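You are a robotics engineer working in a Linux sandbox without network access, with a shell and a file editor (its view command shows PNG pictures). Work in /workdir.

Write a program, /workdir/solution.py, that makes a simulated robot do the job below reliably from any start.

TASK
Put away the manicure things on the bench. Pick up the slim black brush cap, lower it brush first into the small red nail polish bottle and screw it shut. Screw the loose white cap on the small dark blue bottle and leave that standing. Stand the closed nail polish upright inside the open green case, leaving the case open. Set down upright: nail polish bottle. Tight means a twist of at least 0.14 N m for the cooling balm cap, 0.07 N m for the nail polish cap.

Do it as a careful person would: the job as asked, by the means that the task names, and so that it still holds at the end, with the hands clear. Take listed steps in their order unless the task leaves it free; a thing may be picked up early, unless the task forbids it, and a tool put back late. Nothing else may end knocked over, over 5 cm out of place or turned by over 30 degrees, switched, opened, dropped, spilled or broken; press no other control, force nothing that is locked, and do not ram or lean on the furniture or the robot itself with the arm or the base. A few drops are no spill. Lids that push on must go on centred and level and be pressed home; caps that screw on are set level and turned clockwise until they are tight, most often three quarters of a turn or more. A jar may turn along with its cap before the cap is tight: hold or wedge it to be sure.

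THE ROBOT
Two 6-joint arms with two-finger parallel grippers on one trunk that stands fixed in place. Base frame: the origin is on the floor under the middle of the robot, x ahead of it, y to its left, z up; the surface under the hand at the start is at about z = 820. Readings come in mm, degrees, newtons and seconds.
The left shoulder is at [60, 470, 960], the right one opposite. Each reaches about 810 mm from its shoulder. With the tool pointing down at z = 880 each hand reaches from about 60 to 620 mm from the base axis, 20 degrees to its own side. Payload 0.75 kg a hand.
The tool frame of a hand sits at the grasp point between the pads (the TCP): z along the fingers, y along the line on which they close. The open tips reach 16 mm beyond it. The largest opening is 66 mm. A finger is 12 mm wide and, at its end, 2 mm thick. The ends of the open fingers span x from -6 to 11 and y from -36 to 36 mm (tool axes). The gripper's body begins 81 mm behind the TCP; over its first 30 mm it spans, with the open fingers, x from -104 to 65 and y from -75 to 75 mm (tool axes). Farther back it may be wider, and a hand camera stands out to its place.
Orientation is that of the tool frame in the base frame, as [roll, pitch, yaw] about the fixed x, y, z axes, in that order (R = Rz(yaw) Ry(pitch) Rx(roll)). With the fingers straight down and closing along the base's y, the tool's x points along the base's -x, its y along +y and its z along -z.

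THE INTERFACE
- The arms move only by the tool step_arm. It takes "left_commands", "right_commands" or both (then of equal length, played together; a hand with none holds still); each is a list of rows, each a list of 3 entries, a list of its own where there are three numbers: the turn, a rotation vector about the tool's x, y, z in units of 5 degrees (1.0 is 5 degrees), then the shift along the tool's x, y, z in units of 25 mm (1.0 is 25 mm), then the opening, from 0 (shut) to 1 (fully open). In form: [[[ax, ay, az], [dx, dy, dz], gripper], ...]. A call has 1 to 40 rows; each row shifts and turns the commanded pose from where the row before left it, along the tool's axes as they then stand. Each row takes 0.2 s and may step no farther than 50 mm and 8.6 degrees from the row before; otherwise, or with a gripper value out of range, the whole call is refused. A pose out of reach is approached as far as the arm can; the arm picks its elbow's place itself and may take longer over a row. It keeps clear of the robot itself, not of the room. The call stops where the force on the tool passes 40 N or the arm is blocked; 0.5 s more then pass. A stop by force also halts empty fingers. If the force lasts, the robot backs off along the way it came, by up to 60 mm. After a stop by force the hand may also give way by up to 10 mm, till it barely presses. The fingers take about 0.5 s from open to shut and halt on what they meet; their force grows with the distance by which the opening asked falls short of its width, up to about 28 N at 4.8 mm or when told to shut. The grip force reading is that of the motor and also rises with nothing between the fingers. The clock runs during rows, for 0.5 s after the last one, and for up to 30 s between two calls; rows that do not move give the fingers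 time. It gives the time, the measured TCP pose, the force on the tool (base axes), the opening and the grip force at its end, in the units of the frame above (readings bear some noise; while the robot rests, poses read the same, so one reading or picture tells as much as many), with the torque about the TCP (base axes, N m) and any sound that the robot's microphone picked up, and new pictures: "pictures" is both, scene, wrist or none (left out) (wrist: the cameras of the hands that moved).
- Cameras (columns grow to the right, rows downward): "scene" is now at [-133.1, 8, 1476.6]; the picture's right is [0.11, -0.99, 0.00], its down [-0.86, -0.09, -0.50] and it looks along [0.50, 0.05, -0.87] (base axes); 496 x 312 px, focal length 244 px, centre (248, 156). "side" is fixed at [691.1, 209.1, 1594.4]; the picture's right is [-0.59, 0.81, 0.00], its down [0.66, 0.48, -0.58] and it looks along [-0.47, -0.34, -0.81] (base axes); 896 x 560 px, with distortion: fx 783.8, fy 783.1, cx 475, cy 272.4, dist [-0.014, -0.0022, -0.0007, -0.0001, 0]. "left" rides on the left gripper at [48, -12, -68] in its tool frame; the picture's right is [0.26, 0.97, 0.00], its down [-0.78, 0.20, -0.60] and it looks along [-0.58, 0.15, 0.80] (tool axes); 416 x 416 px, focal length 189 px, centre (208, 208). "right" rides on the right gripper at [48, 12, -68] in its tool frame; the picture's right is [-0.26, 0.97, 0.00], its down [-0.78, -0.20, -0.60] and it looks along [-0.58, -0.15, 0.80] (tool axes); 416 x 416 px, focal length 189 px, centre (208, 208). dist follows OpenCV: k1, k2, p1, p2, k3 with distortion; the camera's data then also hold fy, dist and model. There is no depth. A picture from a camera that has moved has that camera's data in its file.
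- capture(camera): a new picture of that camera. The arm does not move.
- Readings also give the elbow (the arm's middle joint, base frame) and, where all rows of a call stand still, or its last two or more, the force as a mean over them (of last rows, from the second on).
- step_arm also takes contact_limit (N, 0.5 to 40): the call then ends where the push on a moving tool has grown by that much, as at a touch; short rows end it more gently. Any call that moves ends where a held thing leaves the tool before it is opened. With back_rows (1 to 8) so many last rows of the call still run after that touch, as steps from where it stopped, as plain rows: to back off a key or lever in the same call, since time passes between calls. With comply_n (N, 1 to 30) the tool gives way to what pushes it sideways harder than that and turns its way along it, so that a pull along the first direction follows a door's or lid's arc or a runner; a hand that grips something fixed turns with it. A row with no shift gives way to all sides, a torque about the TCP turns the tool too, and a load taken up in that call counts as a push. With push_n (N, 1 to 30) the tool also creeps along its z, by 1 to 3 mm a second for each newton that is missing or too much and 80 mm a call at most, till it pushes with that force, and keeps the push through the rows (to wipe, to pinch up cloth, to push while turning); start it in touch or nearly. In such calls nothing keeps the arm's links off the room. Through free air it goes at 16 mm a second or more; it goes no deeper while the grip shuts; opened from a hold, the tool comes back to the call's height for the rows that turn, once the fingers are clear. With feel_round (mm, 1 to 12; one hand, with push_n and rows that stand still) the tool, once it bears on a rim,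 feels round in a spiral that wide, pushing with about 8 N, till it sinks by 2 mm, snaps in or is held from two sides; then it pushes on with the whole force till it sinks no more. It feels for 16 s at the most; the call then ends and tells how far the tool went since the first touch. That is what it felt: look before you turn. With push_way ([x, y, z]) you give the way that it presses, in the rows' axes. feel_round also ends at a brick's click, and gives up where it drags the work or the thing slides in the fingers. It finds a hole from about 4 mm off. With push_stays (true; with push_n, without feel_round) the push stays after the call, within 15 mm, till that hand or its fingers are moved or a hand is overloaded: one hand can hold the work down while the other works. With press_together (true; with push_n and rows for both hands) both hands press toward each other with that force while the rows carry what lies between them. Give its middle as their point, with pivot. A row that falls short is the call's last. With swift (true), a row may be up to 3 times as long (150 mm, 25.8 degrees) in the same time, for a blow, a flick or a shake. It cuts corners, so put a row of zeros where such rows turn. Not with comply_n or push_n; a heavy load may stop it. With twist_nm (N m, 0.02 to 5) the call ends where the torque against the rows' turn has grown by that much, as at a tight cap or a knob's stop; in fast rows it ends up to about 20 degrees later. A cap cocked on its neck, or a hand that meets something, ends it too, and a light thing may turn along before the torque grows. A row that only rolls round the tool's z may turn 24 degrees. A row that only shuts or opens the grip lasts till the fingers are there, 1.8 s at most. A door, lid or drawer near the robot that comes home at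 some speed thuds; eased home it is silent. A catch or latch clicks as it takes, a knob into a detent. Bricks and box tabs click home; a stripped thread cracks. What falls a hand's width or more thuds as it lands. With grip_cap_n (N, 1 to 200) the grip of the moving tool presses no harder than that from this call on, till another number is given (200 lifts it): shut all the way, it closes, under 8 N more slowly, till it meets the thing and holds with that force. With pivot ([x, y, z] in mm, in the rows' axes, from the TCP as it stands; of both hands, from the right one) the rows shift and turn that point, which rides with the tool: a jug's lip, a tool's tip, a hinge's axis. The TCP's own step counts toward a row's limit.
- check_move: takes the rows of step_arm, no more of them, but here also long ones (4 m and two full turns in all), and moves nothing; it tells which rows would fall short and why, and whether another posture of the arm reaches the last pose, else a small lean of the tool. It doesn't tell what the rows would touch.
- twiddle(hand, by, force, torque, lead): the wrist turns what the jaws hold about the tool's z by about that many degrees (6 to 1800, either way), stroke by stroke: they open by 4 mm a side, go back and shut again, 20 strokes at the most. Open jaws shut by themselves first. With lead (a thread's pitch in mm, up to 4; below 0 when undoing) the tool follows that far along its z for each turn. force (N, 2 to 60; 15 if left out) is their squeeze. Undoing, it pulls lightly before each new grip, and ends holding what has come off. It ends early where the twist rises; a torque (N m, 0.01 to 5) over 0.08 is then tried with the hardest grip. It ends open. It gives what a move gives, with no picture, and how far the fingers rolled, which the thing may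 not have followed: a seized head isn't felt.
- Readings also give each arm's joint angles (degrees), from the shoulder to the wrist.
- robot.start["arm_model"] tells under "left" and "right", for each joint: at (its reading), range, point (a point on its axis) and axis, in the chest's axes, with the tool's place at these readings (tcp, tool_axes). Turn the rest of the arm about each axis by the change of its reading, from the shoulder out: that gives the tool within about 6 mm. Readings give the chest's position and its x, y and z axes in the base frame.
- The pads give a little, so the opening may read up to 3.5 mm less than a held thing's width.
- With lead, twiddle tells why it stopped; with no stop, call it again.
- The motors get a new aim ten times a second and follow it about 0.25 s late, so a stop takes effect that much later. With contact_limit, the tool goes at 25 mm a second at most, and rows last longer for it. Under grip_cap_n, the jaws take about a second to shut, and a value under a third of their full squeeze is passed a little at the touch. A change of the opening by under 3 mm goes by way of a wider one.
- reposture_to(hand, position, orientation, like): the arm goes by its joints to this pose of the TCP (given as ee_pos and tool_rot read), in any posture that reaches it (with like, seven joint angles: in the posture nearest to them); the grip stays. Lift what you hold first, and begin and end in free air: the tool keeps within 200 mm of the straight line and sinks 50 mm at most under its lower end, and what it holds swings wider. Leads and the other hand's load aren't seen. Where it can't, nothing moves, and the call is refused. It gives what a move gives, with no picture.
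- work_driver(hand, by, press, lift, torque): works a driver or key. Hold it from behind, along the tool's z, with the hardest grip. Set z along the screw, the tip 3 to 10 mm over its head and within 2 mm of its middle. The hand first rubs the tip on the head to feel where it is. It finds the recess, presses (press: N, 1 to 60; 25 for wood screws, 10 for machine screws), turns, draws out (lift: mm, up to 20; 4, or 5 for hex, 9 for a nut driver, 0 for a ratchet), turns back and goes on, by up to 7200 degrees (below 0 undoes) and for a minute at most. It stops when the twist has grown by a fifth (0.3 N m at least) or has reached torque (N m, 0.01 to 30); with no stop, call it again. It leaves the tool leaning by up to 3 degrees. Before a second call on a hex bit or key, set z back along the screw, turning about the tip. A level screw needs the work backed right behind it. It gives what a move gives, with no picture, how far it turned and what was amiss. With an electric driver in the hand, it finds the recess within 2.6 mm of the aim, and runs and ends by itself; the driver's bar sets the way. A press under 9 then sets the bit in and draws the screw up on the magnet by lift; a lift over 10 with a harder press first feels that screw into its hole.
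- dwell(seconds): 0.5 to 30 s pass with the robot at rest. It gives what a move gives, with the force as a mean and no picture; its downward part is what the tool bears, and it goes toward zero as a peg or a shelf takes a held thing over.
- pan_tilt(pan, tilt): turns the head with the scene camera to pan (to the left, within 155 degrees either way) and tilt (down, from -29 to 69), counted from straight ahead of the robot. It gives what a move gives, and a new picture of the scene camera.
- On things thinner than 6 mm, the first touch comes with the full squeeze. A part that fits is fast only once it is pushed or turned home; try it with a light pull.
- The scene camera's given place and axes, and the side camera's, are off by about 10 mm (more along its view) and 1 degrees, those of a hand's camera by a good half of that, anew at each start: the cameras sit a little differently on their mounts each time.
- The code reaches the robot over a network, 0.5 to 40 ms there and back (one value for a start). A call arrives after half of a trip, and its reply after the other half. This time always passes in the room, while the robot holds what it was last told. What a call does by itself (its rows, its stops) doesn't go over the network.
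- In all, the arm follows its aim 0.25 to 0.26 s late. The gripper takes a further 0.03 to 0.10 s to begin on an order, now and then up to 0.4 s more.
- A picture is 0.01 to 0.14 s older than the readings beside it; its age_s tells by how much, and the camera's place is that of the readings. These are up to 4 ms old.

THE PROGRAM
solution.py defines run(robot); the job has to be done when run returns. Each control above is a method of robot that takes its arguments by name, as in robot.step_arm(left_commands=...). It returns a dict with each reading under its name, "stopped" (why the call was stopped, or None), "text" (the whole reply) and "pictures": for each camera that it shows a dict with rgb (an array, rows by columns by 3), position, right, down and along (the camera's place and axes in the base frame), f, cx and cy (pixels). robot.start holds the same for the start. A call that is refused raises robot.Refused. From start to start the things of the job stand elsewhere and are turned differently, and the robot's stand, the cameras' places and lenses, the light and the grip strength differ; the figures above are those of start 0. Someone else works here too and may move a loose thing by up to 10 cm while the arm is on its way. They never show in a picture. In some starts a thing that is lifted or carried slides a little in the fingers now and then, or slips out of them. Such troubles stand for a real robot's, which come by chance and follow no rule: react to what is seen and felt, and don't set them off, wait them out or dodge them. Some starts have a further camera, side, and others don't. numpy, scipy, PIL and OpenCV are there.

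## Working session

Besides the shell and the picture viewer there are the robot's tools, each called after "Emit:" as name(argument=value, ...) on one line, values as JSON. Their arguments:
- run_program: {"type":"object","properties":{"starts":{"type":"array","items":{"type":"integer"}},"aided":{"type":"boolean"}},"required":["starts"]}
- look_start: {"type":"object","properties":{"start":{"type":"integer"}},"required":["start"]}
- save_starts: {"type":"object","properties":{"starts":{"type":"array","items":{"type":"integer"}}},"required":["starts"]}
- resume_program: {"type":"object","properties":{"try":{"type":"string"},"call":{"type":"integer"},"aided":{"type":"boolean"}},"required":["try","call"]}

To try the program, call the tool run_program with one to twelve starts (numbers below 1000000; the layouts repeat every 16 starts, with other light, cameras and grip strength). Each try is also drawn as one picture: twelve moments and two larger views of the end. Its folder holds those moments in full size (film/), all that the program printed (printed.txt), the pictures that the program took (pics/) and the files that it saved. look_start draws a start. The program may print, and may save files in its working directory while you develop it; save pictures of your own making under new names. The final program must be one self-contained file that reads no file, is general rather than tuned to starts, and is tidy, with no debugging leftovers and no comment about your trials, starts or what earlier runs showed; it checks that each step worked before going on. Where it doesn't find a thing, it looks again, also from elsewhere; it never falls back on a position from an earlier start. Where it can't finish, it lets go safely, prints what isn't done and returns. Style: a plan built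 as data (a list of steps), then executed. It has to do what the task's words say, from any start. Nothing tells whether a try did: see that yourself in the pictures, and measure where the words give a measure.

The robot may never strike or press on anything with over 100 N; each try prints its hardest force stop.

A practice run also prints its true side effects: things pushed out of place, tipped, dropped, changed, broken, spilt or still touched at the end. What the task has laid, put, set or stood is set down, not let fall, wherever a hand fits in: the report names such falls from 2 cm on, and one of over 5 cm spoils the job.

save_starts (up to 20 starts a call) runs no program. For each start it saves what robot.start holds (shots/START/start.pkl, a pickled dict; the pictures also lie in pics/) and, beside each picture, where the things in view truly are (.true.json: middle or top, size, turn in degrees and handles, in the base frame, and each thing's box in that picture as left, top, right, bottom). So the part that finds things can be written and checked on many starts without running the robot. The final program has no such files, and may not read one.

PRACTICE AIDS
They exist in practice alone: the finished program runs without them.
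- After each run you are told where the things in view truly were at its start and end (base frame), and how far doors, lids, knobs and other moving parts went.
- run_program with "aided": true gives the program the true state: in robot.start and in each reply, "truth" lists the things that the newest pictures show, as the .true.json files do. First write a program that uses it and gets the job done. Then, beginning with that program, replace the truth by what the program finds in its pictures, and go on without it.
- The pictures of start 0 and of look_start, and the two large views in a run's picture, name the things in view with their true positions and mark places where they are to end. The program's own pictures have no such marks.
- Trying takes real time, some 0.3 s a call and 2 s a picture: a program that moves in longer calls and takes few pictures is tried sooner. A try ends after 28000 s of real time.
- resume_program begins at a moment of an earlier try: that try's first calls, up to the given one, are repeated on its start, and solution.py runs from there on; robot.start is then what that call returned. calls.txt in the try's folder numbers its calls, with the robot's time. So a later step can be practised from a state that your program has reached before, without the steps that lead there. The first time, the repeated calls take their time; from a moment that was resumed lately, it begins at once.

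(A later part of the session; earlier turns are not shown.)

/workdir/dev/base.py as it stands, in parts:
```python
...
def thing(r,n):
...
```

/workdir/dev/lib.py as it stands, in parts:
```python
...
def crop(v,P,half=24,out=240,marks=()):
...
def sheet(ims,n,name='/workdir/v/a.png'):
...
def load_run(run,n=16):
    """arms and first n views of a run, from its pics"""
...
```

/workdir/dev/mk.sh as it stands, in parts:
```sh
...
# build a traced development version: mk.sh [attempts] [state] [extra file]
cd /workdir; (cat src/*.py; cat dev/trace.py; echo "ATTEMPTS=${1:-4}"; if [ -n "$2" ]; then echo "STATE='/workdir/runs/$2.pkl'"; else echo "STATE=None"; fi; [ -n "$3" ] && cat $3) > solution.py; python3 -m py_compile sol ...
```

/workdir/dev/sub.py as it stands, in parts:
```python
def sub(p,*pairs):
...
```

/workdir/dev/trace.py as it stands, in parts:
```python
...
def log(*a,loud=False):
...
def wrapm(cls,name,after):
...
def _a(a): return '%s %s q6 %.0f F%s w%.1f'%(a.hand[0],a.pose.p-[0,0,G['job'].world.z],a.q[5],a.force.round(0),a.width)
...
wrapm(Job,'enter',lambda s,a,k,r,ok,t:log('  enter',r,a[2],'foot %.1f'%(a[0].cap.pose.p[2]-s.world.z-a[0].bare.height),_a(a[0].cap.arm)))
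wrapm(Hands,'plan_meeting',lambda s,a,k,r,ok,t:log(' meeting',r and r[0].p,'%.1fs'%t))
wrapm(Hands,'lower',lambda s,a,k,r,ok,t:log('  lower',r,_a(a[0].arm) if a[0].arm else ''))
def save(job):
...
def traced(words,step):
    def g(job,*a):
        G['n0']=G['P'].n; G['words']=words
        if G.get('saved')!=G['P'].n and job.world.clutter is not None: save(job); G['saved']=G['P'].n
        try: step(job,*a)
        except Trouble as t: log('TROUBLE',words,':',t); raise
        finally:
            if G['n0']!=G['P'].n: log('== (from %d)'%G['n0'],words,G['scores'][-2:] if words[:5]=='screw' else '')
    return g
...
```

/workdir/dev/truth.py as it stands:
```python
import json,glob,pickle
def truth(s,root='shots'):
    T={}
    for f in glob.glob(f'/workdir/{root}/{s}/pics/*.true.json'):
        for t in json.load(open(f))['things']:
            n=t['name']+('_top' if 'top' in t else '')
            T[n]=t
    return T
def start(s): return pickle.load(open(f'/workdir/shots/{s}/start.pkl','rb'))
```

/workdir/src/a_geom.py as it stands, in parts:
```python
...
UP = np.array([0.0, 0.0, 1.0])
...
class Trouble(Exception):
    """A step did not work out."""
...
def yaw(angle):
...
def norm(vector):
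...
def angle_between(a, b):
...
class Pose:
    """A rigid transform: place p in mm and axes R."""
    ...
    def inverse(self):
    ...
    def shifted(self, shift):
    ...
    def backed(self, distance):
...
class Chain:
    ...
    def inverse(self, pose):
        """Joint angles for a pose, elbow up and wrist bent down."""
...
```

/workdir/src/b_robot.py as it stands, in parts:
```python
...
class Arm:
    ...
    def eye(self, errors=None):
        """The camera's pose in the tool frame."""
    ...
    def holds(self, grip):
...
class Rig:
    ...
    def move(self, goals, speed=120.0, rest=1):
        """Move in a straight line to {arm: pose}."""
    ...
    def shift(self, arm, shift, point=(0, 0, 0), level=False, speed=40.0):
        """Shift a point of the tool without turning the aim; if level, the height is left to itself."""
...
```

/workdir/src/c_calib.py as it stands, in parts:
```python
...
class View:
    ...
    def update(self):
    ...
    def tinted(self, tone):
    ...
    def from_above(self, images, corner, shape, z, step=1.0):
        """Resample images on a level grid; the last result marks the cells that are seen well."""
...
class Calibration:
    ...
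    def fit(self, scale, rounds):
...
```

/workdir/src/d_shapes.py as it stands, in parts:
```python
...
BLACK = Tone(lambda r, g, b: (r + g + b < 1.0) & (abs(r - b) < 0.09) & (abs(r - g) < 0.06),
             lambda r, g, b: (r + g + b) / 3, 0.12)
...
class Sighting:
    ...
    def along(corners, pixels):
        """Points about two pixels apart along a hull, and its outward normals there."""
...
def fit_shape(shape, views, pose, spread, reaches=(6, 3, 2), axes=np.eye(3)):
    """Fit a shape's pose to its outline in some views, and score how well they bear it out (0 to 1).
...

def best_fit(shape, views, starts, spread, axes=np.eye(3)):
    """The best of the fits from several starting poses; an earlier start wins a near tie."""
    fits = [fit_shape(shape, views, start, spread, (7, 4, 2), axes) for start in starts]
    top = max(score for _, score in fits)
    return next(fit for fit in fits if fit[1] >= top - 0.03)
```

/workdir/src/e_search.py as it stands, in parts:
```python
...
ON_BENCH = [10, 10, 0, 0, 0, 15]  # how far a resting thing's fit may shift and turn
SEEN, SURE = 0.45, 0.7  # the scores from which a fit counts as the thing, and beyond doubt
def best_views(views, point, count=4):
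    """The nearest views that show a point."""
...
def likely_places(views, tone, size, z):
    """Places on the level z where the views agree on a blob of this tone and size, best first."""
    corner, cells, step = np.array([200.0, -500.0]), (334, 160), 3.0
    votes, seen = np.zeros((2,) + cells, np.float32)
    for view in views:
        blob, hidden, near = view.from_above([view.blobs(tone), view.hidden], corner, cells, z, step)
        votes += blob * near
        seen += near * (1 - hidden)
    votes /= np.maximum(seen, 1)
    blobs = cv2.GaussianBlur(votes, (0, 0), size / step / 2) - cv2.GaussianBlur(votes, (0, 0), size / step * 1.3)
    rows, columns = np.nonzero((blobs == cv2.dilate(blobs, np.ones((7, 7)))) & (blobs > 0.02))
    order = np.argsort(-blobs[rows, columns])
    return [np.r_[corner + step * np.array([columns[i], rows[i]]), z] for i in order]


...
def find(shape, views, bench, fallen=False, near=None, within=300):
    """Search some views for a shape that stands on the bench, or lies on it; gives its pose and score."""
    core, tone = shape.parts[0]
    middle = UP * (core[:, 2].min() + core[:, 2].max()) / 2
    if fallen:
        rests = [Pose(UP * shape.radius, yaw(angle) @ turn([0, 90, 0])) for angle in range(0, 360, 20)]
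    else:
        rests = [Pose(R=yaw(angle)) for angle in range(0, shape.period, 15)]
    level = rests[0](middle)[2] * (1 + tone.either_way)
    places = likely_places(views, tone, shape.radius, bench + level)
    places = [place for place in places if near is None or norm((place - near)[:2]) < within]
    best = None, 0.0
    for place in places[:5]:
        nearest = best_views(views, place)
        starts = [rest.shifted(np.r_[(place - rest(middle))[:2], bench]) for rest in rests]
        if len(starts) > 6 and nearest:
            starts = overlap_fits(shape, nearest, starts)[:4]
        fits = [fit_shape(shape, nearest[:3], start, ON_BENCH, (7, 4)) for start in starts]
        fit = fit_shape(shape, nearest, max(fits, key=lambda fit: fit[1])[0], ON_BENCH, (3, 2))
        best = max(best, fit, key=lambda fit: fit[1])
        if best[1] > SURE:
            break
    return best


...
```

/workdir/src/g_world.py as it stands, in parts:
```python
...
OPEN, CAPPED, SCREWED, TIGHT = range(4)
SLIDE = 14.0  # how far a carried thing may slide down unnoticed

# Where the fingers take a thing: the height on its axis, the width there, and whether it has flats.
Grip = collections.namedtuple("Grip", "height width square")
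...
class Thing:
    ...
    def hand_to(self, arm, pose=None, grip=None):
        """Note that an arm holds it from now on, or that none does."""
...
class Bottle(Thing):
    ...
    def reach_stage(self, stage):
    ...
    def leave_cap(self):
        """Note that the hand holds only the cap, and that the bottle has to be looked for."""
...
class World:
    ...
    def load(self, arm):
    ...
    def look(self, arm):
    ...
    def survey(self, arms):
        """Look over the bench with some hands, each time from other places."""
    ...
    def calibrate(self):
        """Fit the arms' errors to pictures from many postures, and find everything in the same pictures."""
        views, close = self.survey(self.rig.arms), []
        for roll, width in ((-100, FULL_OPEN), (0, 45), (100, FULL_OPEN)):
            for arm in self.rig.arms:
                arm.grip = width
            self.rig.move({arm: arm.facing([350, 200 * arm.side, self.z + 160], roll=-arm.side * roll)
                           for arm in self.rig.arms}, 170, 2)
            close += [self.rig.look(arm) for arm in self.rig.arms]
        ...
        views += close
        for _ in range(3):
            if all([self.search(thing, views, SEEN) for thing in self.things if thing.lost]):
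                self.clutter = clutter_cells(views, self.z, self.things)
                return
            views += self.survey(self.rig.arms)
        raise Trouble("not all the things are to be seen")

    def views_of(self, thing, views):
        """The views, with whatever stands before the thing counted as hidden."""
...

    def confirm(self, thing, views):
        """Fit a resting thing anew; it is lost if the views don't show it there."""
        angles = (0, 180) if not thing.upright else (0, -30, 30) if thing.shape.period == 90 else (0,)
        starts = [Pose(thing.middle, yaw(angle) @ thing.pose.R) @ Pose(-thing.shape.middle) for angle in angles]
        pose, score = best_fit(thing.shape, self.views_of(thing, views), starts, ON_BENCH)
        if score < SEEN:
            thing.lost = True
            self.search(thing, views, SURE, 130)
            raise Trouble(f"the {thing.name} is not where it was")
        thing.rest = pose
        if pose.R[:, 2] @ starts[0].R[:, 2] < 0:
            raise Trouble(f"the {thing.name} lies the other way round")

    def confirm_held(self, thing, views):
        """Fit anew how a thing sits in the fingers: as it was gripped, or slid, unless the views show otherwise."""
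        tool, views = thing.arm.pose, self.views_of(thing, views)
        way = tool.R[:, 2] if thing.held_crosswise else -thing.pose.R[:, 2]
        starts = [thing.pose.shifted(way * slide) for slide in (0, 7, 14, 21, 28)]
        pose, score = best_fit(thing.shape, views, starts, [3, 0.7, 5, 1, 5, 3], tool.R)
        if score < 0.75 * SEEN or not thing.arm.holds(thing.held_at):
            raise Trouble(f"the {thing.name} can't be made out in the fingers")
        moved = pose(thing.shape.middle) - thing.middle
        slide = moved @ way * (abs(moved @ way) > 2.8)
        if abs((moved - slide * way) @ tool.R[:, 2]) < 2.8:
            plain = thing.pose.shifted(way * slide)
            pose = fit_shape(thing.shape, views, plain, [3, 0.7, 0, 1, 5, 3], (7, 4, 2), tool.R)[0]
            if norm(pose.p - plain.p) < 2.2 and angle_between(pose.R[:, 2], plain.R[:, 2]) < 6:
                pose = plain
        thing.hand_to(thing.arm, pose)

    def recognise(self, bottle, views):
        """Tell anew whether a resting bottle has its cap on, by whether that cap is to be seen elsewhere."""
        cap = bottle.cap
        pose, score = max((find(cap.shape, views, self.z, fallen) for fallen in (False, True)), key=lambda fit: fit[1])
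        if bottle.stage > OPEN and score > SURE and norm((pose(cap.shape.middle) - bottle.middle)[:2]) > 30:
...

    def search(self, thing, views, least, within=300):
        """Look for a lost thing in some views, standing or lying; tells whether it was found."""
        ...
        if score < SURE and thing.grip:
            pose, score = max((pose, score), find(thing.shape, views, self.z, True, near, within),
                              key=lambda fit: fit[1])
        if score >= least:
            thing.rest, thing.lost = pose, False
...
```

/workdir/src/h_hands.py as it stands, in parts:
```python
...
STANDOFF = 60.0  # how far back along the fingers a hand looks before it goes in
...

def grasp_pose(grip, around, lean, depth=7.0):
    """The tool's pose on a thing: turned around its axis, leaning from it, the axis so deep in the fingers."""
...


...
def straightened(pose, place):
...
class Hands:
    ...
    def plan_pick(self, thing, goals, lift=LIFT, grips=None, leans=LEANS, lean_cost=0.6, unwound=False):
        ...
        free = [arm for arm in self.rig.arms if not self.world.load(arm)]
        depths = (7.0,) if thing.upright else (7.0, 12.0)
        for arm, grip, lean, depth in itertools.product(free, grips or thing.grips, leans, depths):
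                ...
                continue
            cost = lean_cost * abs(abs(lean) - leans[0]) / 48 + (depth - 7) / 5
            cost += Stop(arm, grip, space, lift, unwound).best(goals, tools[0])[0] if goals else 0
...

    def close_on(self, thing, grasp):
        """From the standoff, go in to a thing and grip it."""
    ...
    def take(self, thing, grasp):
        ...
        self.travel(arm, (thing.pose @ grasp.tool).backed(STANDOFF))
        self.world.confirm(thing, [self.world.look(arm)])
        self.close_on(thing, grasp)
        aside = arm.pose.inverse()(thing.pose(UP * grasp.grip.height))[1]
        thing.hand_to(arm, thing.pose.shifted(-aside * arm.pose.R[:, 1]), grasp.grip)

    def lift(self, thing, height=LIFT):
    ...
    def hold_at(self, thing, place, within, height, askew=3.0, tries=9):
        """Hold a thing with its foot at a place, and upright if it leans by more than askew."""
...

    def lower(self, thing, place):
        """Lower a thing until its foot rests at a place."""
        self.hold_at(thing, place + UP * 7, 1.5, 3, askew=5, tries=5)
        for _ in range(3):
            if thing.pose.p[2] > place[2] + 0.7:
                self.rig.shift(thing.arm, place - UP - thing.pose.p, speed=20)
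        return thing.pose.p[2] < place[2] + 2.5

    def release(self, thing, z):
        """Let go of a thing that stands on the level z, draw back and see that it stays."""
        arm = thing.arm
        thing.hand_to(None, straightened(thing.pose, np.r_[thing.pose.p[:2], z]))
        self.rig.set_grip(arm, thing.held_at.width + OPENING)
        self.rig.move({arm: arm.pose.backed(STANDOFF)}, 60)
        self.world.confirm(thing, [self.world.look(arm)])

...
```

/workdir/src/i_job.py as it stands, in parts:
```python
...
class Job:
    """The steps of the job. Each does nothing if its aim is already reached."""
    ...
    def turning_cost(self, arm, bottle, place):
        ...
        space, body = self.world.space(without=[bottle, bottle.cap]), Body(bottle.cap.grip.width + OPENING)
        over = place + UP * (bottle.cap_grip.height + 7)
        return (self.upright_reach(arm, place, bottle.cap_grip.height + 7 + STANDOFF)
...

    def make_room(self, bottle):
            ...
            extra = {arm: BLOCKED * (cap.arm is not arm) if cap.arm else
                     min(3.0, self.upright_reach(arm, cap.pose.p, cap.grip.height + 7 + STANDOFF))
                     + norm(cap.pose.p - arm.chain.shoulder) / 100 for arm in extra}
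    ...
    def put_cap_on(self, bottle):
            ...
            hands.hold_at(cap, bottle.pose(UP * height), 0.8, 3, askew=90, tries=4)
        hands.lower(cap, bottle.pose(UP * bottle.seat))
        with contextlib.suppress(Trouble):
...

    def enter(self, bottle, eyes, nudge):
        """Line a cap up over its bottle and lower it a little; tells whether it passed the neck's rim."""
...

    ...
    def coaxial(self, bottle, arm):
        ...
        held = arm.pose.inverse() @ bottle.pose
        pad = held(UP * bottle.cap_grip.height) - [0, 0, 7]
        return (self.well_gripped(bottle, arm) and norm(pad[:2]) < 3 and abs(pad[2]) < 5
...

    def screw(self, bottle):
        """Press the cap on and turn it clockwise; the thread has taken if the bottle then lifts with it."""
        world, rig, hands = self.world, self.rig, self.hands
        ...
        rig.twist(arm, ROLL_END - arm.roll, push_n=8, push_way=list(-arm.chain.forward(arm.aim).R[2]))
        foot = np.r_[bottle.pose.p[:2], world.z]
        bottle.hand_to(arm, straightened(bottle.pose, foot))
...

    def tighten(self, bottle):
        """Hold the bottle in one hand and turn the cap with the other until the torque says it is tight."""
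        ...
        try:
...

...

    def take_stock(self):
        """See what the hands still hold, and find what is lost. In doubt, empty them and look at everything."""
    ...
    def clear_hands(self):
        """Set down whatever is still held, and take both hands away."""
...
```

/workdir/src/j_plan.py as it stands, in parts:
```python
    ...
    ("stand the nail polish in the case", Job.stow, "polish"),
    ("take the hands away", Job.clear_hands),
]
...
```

```bash
cd /workdir/dev; python3 - <<'E'
from sub import sub
sub('src/d_shapes.py',
(("def best_fit(",None),'''def best_fit(shape, views, starts, spread, axes=np.eye(3), tie=0.03):
    """The best of the fits from several starting poses; an earlier start wins a near tie."""
    fits = [fit_shape(shape, views, start, spread, (7, 4, 2), axes) for start in starts]
    top = max(score for _, score in fits)
    return next(fit for fit in fits if fit[1] >= top - tie)


def better(*fits):
    return max(fits, key=lambda fit: fit[1])
'''))
sub('src/e_search.py',
(("    blobs = cv2.GaussianBlur(votes","    order = np.argsort(-blobs"),'''    fine, middle, wide = (cv2.GaussianBlur(votes, (0, 0), size / step * scale) for scale in (0.5, 1.3, 3.5))
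    blobs = fine - middle
    rows, columns = np.nonzero((blobs == cv2.dilate(blobs, np.ones((7, 7)))) & (blobs > 0.02) & (wide < 0.3))
'''),
("max(fits, key=lambda fit: fit[1])[0]","better(*fits)[0]"),
("best = max(best, fit, key=lambda fit: fit[1])","best = better(best, fit)"))
sub('src/g_world.py',
(("    def confirm(self","    def recognise("),'''    def confirm(self, thing, views):
        """Fit a resting thing anew; it is lost if the views show it neither there nor nearby."""
        was, middle = thing.pose, thing.middle
        angles = (0, 180) if not thing.upright else (0, -30, 30) if thing.shape.period == 90 else (0,)
        starts = [Pose(middle, yaw(angle) @ was.R) @ Pose(-thing.shape.middle) for angle in angles]
        pose, score = best_fit(thing.shape, self.views_of(thing, views), starts, ON_BENCH)
        thing.rest, thing.lost = (was, True) if score < SEEN else (pose, False)
        if score < SURE:
            self.search(thing, views, max(SURE, score + 0.15), 130)
        if thing.lost or norm(thing.middle - middle) > 12 or thing.pose.R[:, 2] @ was.R[:, 2] < 0.8:
            raise Trouble(f"the {thing.name} is not as it was")
        return norm(thing.middle - middle)

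    def confirm_held(self, thing, views):
        """Fit anew how a thing sits in the fingers: as it was gripped, or slid, unless the views show otherwise."""
        tool, views = thing.arm.pose, self.views_of(thing, views)
        way = tool.R[:, 2] if thing.held_crosswise else -thing.pose.R[:, 2]
        room = np.clip(thing.shape.height - thing.in_hand.inverse()(UP * PAD)[2], 1, 36)
        starts = [thing.pose.shifted(way * slide) for slide in np.arange(0, room, 7)]
        pose, score = best_fit(thing.shape, views, starts, [3, 0.7, 5, 1, 5, 3], tool.R, tie=0.1)
        if score < 0.75 * SEEN or not thing.arm.holds(thing.held_at):
            raise Trouble(f"the {thing.name} can't be made out in the fingers")
        moved = pose(thing.shape.middle) - thing.middle
        slide = moved @ way * (abs(moved @ way) > 2.8)
        if abs((moved - slide * way) @ tool.R[:, 2]) < 2.8:
            plain = thing.pose.shifted(way * slide)
            pose = fit_shape(thing.shape, views, plain, [3, 0.7, 0, 1, 5, 3], (7, 4, 2), tool.R)[0]
            if norm(pose.p - plain.p) < 2.2 and angle_between(pose.R[:, 2], plain.R[:, 2]) < 6:
                pose = plain
        thing.hand_to(thing.arm, pose)

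'''),
("max((find(cap.shape, views, self.z, fallen) for fallen in (False, True)), key=lambda fit: fit[1])","better(find(cap.shape, views, self.z), find(cap.shape, views, self.z, True))"),
("""            pose, score = max((pose, score), find(thing.shape, views, self.z, True, near, within),
                              key=lambda fit: fit[1])
""","""            pose, score = better((pose, score), find(thing.shape, views, self.z, True, near, within))
"""),
("SLIDE = 14.0  # how far a carried thing may slide down unnoticed\n","SLIDE = 14.0  # how far a carried thing may slide down unnoticed\nPAD = 7.0  # how far beyond the TCP the fingers bear on a thing\n"))
sub('src/h_hands.py',
("def grasp_pose(grip, around, lean, depth=7.0):","def grasp_pose(grip, around, lean, depth=PAD):"),
("depths = (7.0,) if thing.upright else (7.0, 12.0)","depths = (PAD,) if thing.upright else (PAD, PAD + 5)"),
("(depth - 7) / 5","(depth - PAD) / 5"),
("""        self.world.confirm(thing, [self.world.look(arm)])
        self.close_on(thing, grasp)
""","""        for _ in range(3):
            if self.world.confirm(thing, [self.world.look(arm)]) < 2.5:
                break
            self.rig.move({arm: (thing.pose @ grasp.tool).backed(STANDOFF)}, 50)
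        self.close_on(thing, grasp)
"""),
(("    def lower(self","    def release("),'''    def lower(self, thing, place):
        """Lower a thing in small steps until something bears it; tells whether its foot is then at the place."""
        self.hold_at(thing, place + UP * 6, 1.5, 2.5, askew=5, tries=5)
        stalls = 0
        for _ in range(16):
            before = thing.pose.p
            self.rig.shift(thing.arm, np.r_[(place - before)[:2], -3.5 * (1 + stalls)], speed=20)
            stalls = (stalls + 1) * (before[2] - thing.pose.p[2] < 1.5)
            if stalls > (thing.pose.p[2] > place[2] + 2):
                break
        self.rig.shift(thing.arm, np.zeros(3))
        return abs(thing.pose.p[2] - place[2]) < 5

'''))
sub('src/i_job.py',
(("        hands.lower(cap, bottle.pose(UP * bottle.seat))","    def enter("),'''        seated = hands.lower(cap, bottle.pose(UP * bottle.seat))
        views = world.views_of(bottle, [world.look(eye) for eye in eyes])
        pose, score = fit_shape(bottle.bare, views, bottle.pose, ON_BENCH)
        seated = seated and score > SEEN and norm((pose.p - cap.pose.p)[:2]) < 3.5
        bottle.reach_stage(CAPPED)
        bottle.hand_to(arm, bottle.pose if seated else cap.pose @ Pose(-UP * bottle.seat), bottle.cap_grip)
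        cap.hand_to(None)
        if not seated:
            self.try_thread(bottle, eyes)

'''),
('''"""Press the cap on and turn it clockwise; the thread has taken if the bottle then lifts with it."""''','''"""Press the cap on and turn it clockwise as far as the wrist goes."""'''),
(("        foot = np.r_[bottle.pose.p[:2], world.z]","    def tighten("),'''        bottle.hand_to(arm, straightened(bottle.pose, np.r_[bottle.pose.p[:2], world.z]))
        self.try_thread(bottle, eyes)

    def try_thread(self, bottle, eyes):
        """Lift a cap a little; its thread has taken if the bottle is seen to come along."""
        below = straightened(bottle.pose, np.r_[bottle.pose.p[:2], self.world.z])
        self.hands.lift(bottle, 20)
        views = [self.world.look(eye) for eye in eyes]
        turns = [Pose(R=yaw(angle)) for angle in range(0, bottle.shape.period, 30)]
        stayed = best_fit(bottle.bare, views, [below @ t for t in turns], ON_BENCH)
        came = best_fit(bottle.bare, views, [bottle.pose @ t for t in turns], [3, 3, 3, 2, 2, 15])
        if came[1] < max(stayed[1], 0.75 * SEEN):
            bottle.leave_cap()
            self.hands.lift(bottle.cap, bottle.bare.height - bottle.seat + 10)
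            raise Trouble(f"the thread of the {bottle.cap.name} did not take")
        bottle.hand_to(bottle.arm, came[0])
        bottle.reach_stage(SCREWED)

'''),
("bottle.cap_grip.height + 7","bottle.cap_grip.height + PAD"),("cap.grip.height + 7","cap.grip.height + PAD"),("- [0, 0, 7]","- UP * PAD"),
("""    def take_stock(self):""","""    def look_over(self, bottle):
        \"\"\"See that a bottle still stands as it was left.\"\"\"
        self.clear_hands()
        self.world.confirm(bottle, best_views(self.world.survey(self.rig.arms), bottle.middle))

    def take_stock(self):"""))
sub('src/j_plan.py',("""    ("take the hands away\"""","""    ("see that the blue bottle still stands", Job.look_over, "balm"),
    ("take the hands away\""""))
sub('dev/trace.py',("log('  lower',r,_a(a[0].arm) if a[0].arm else '')","log('  lower',r,'foot %.1f'%(a[0].pose.p[2]-a[1][2]),_a(a[0].arm) if a[0].arm else '')"),
("wrapm(Hands,'plan_meeting'","wrapm(Job,'try_thread',lambda s,a,k,r,ok,t:log('  thread',ok,G['scores'][-2:]))\nwrapm(Hands,'plan_meeting'"),
(",G['scores'][-2:] if words[:5]=='screw' else '')",")"))
E
cat a23.py; cd ..; dev/mk.sh 6
```

```text
from lib import *
import os
for run in sys.argv[1:]:
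    f='/workdir/v/c_%s.pkl'%run; arms,V=load_run(run)
    if not os.path.exists(f): C=calib(arms,V); pickle.dump(([a.errors for a in arms],C.z),open(f,'wb'))
    E,z=pickle.load(open(f,'rb'))
    for a,e in zip(arms,E): a.errors=e
    for v in V: v.update()
    out=[]; t=time.time()
    for sh in (POLISH,BALM,BRUSH,BALM_CAP,CASE):
        p,s=find(sh,V,z); out.append('%s %.2f'%(p and p.p[:2].round(),s))
    print(run,*out,round(bearing(p.R[:,0])),'%.1fs'%(time.time()-t))
```

```bash
cd /workdir/dev; time python3 a23.py 022_start{8,9,10,11,12,13,14,15} 023_start{16,17,18,21,23,31} | sed 's/\. / /g; s/\.\]/]/g; s/  */ /g'
```

```text
022_start8 [ 447 -137] 0.99 [384 -90] 0.90 [ 398 -204] 0.97 [340 -4] 0.93 [374 297] 0.79 -118 0.9s
022_start9 [350 -37] 0.99 [517 131] 0.96 [ 396 -149] 1.00 [336 51] 0.95 [365 238] 0.85 113 1.0s
022_start10 [ 454 -205] 0.97 [335 65] 0.87 [ 398 -197] 1.00 [337 3] 0.96 [318 283] 0.80 -40 1.0s
022_start11 [ 450 -141] 1.00 [519 -62] 0.93 [ 448 -253] 0.97 [389 -53] 0.93 [400 125] 0.79 -105 0.9s
022_start12 [486 -18] 0.93 [435 71] 0.88 [ 404 -200] 0.99 [344 1] 0.89 [338 242] 0.80 16 0.9s
022_start13 [ 398 -111] 0.99 [448 -11] 0.90 [ 398 -193] 1.00 [335 6] 0.94 [454 294] 0.62 -83 1.3s
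022_start14 [391 -84] 0.99 [483 167] 0.93 [ 401 -194] 0.99 [339 5] 0.95 [435 25] 0.77 25 0.9s
022_start15 [ 350 -255] 0.90 [443 -91] 0.87 [ 396 -254] 0.94 [338 -53] 0.93 [268 109] 0.68 10 1.1s
023_start16 [ 461 -189] 0.99 [430 -16] 0.90 [ 398 -204] 1.00 [340 -3] 0.87 [342 157] 0.74 178 0.9s
023_start17 [ 359 -169] 0.95 [460 44] 0.88 [ 446 -199] 0.98 [385 1] 0.95 [362 171] 0.86 77 0.8s
023_start18 [433 -88] 0.99 [483 -50] 0.93 [ 448 -199] 1.00 [389 1] 0.96 [478 218] 0.73 -66 0.9s
023_start21 [ 347 -188] 0.83 [412 -26] 0.91 [ 400 -195] 0.99 [337 4] 0.93 [428 172] 0.73 -99 0.8s
023_start23 [421 -96] 0.99 [374 120] 0.95 [ 645 -307] 0.12 [345 49] 0.95 [399 253] 0.87 39 0.9s
023_start31 [ 350 -256] 0.92 [443 -91] 0.96 [ 397 -254] 1.00 [339 -53] 0.97 [269 110] 0.72 10 0.9s
real	1m9.440s
user	1m19.204s
sys	0m1.873s
```

```bash
cd /workdir/dev; head -7 ../runs/023_start23/log.txt | cut -c1-110; cat > a30.py <<'E'
from lib import *
import lib
run=sys.argv[1]; arms,V=load_run(run); E,z=pickle.load(open('/workdir/v/c_%s.pkl'%run,'rb'))
for a,e in zip(arms,E): a.errors=e
for v in V: v.update()
P=np.array([float(sys.argv[2]),float(sys.argv[3]),z+44])
print([p[:2].round().tolist() for p in likely_places(V,BLACK,7.3,z+44)[:12]])
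ims=[]
for v in best_views(V,P,6):
    im=crop(v,P,40,200); m=v.tinted(BLACK); v2=copy.copy(v); v2.rgb=np.float32(np.dstack([m,v.hidden,m*0])); ims.append(np.vstack([im,crop(v2,P,40,200)]))
corner, cells, step = np.array([200.0, -500.0]), (334, 160), 3.0
votes, seen = np.zeros((2,) + cells, np.float32)
for view in V:
    blob, hidden, near = view.from_above([view.blobs(BLACK), view.hidden], corner, cells, z+44, step)
    votes += blob * near; seen += near * (1 - hidden)
votes/=np.maximum(seen,1); im=np.zeros((400,200,3),np.uint8); im[:334,:160]=np.uint8(np.clip(votes,0,1)*255)[...,None]; sheet(ims+[im],7)
E
python3 a30.py 023_start23 405 -151
```

```text
[24 24s]  search True 16 nail polish [421.6 -97.4   0. ] tilt0.0 | err[ 5.6 -1.4  3.3] tilt0 yaw-74.0
[24 24s]  search True 16 blue bottle [374.9 119.    0. ] tilt0.0 | err[ 5.9 -2.   2.4] tilt0 yaw98.0
[24 24s]  search True 16 brush cap [ 404.9 -151.6    0. ] tilt0.0 | err[ 4.9 -1.6  2.4] tilt0 yaw-90.0
[24 24s]  search True 16 white cap [345.4  48.2   0. ] tilt0.0 | err[ 5.4 -1.8  2.2] tilt0 yaw-90.0
[24 24s]  search True 16 green case [399.4 252.1   0. ] tilt0.0 | err[ 6.4 -1.9  2.5] tilt0 yaw38.0
[24 24s] z 822.5 [ 5.6 -1.8  2.5] 4s
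[24 24s] == (from 0) look over the bench 
[[623.0, -83.0], [629.0, -68.0], [593.0, -410.0], [620.0, -38.0], [644.0, -308.0], [644.0, -290.0], [407.0, -152.0], [581.0, -302.0], [599.0, -389.0], [614.0, -284.0], [605.0, -377.0], [668.0, -305.0]]
```

View /workdir/v/a.png

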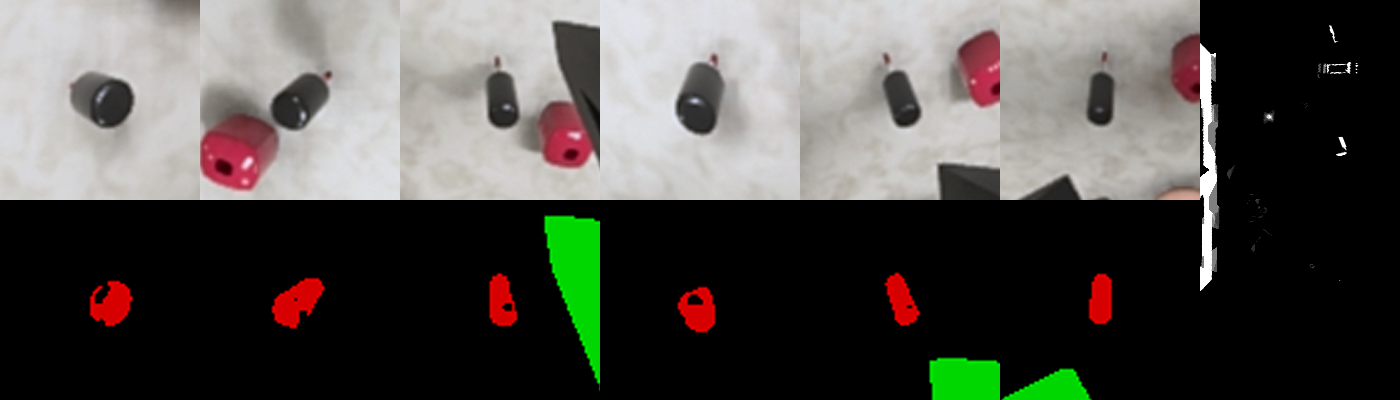

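```bash
cd /workdir; ls; wc -l src/*.py; ls dev; ls -d runs/* 2>/dev/null | tail -5
```

```text
__pycache__
dev
pics
runs
shots
solution.py
src
start0
v
  149 src/a_geom.py
  198 src/b_robot.py
  270 src/c_calib.py
  184 src/d_shapes.py
   92 src/e_search.py
   63 src/f_space.py
  219 src/g_world.py
  288 src/h_hands.py
  346 src/i_job.py
   52 src/j_plan.py
 1861 total
__pycache__
a1.py
a10.py
a11.py
a12.py
a13.py
a14.py
a15.py
a16.py
a17.py
a18.py
a19.py
a2.py
a20.py
a21.py
a22.py
a23.py
a24.py
a25.py
a26.py
a27.py
a28.py
a29.py
a3.py
a30.py
a4.py
a5.py
a6.py
a7.py
a8.py
a9.py
ba.py
base.py
cal0.pkl
cal10.pkl
cal12.pkl
cal14.pkl
cal6.pkl
drop.py
e1.py
e10.py
e11.py
e12.py
e13.py
e2.py
e3.py
e4.py
e5.py
e6.py
e7.py
e8.py
e9.py
he.pkl
he4.pkl
id0.pkl
id1.pkl
id2.pkl
lib.py
mk.sh
old_d_shapes.py
s0_air.pkl
s0_blue.pkl
s0_cal.pkl
s0_in.pkl
s0_over.pkl
show.sh
sub.py
trace.py
truth.py
x.py
runs/023_start17
runs/023_start18
runs/023_start21
runs/023_start23
runs/023_start31
```

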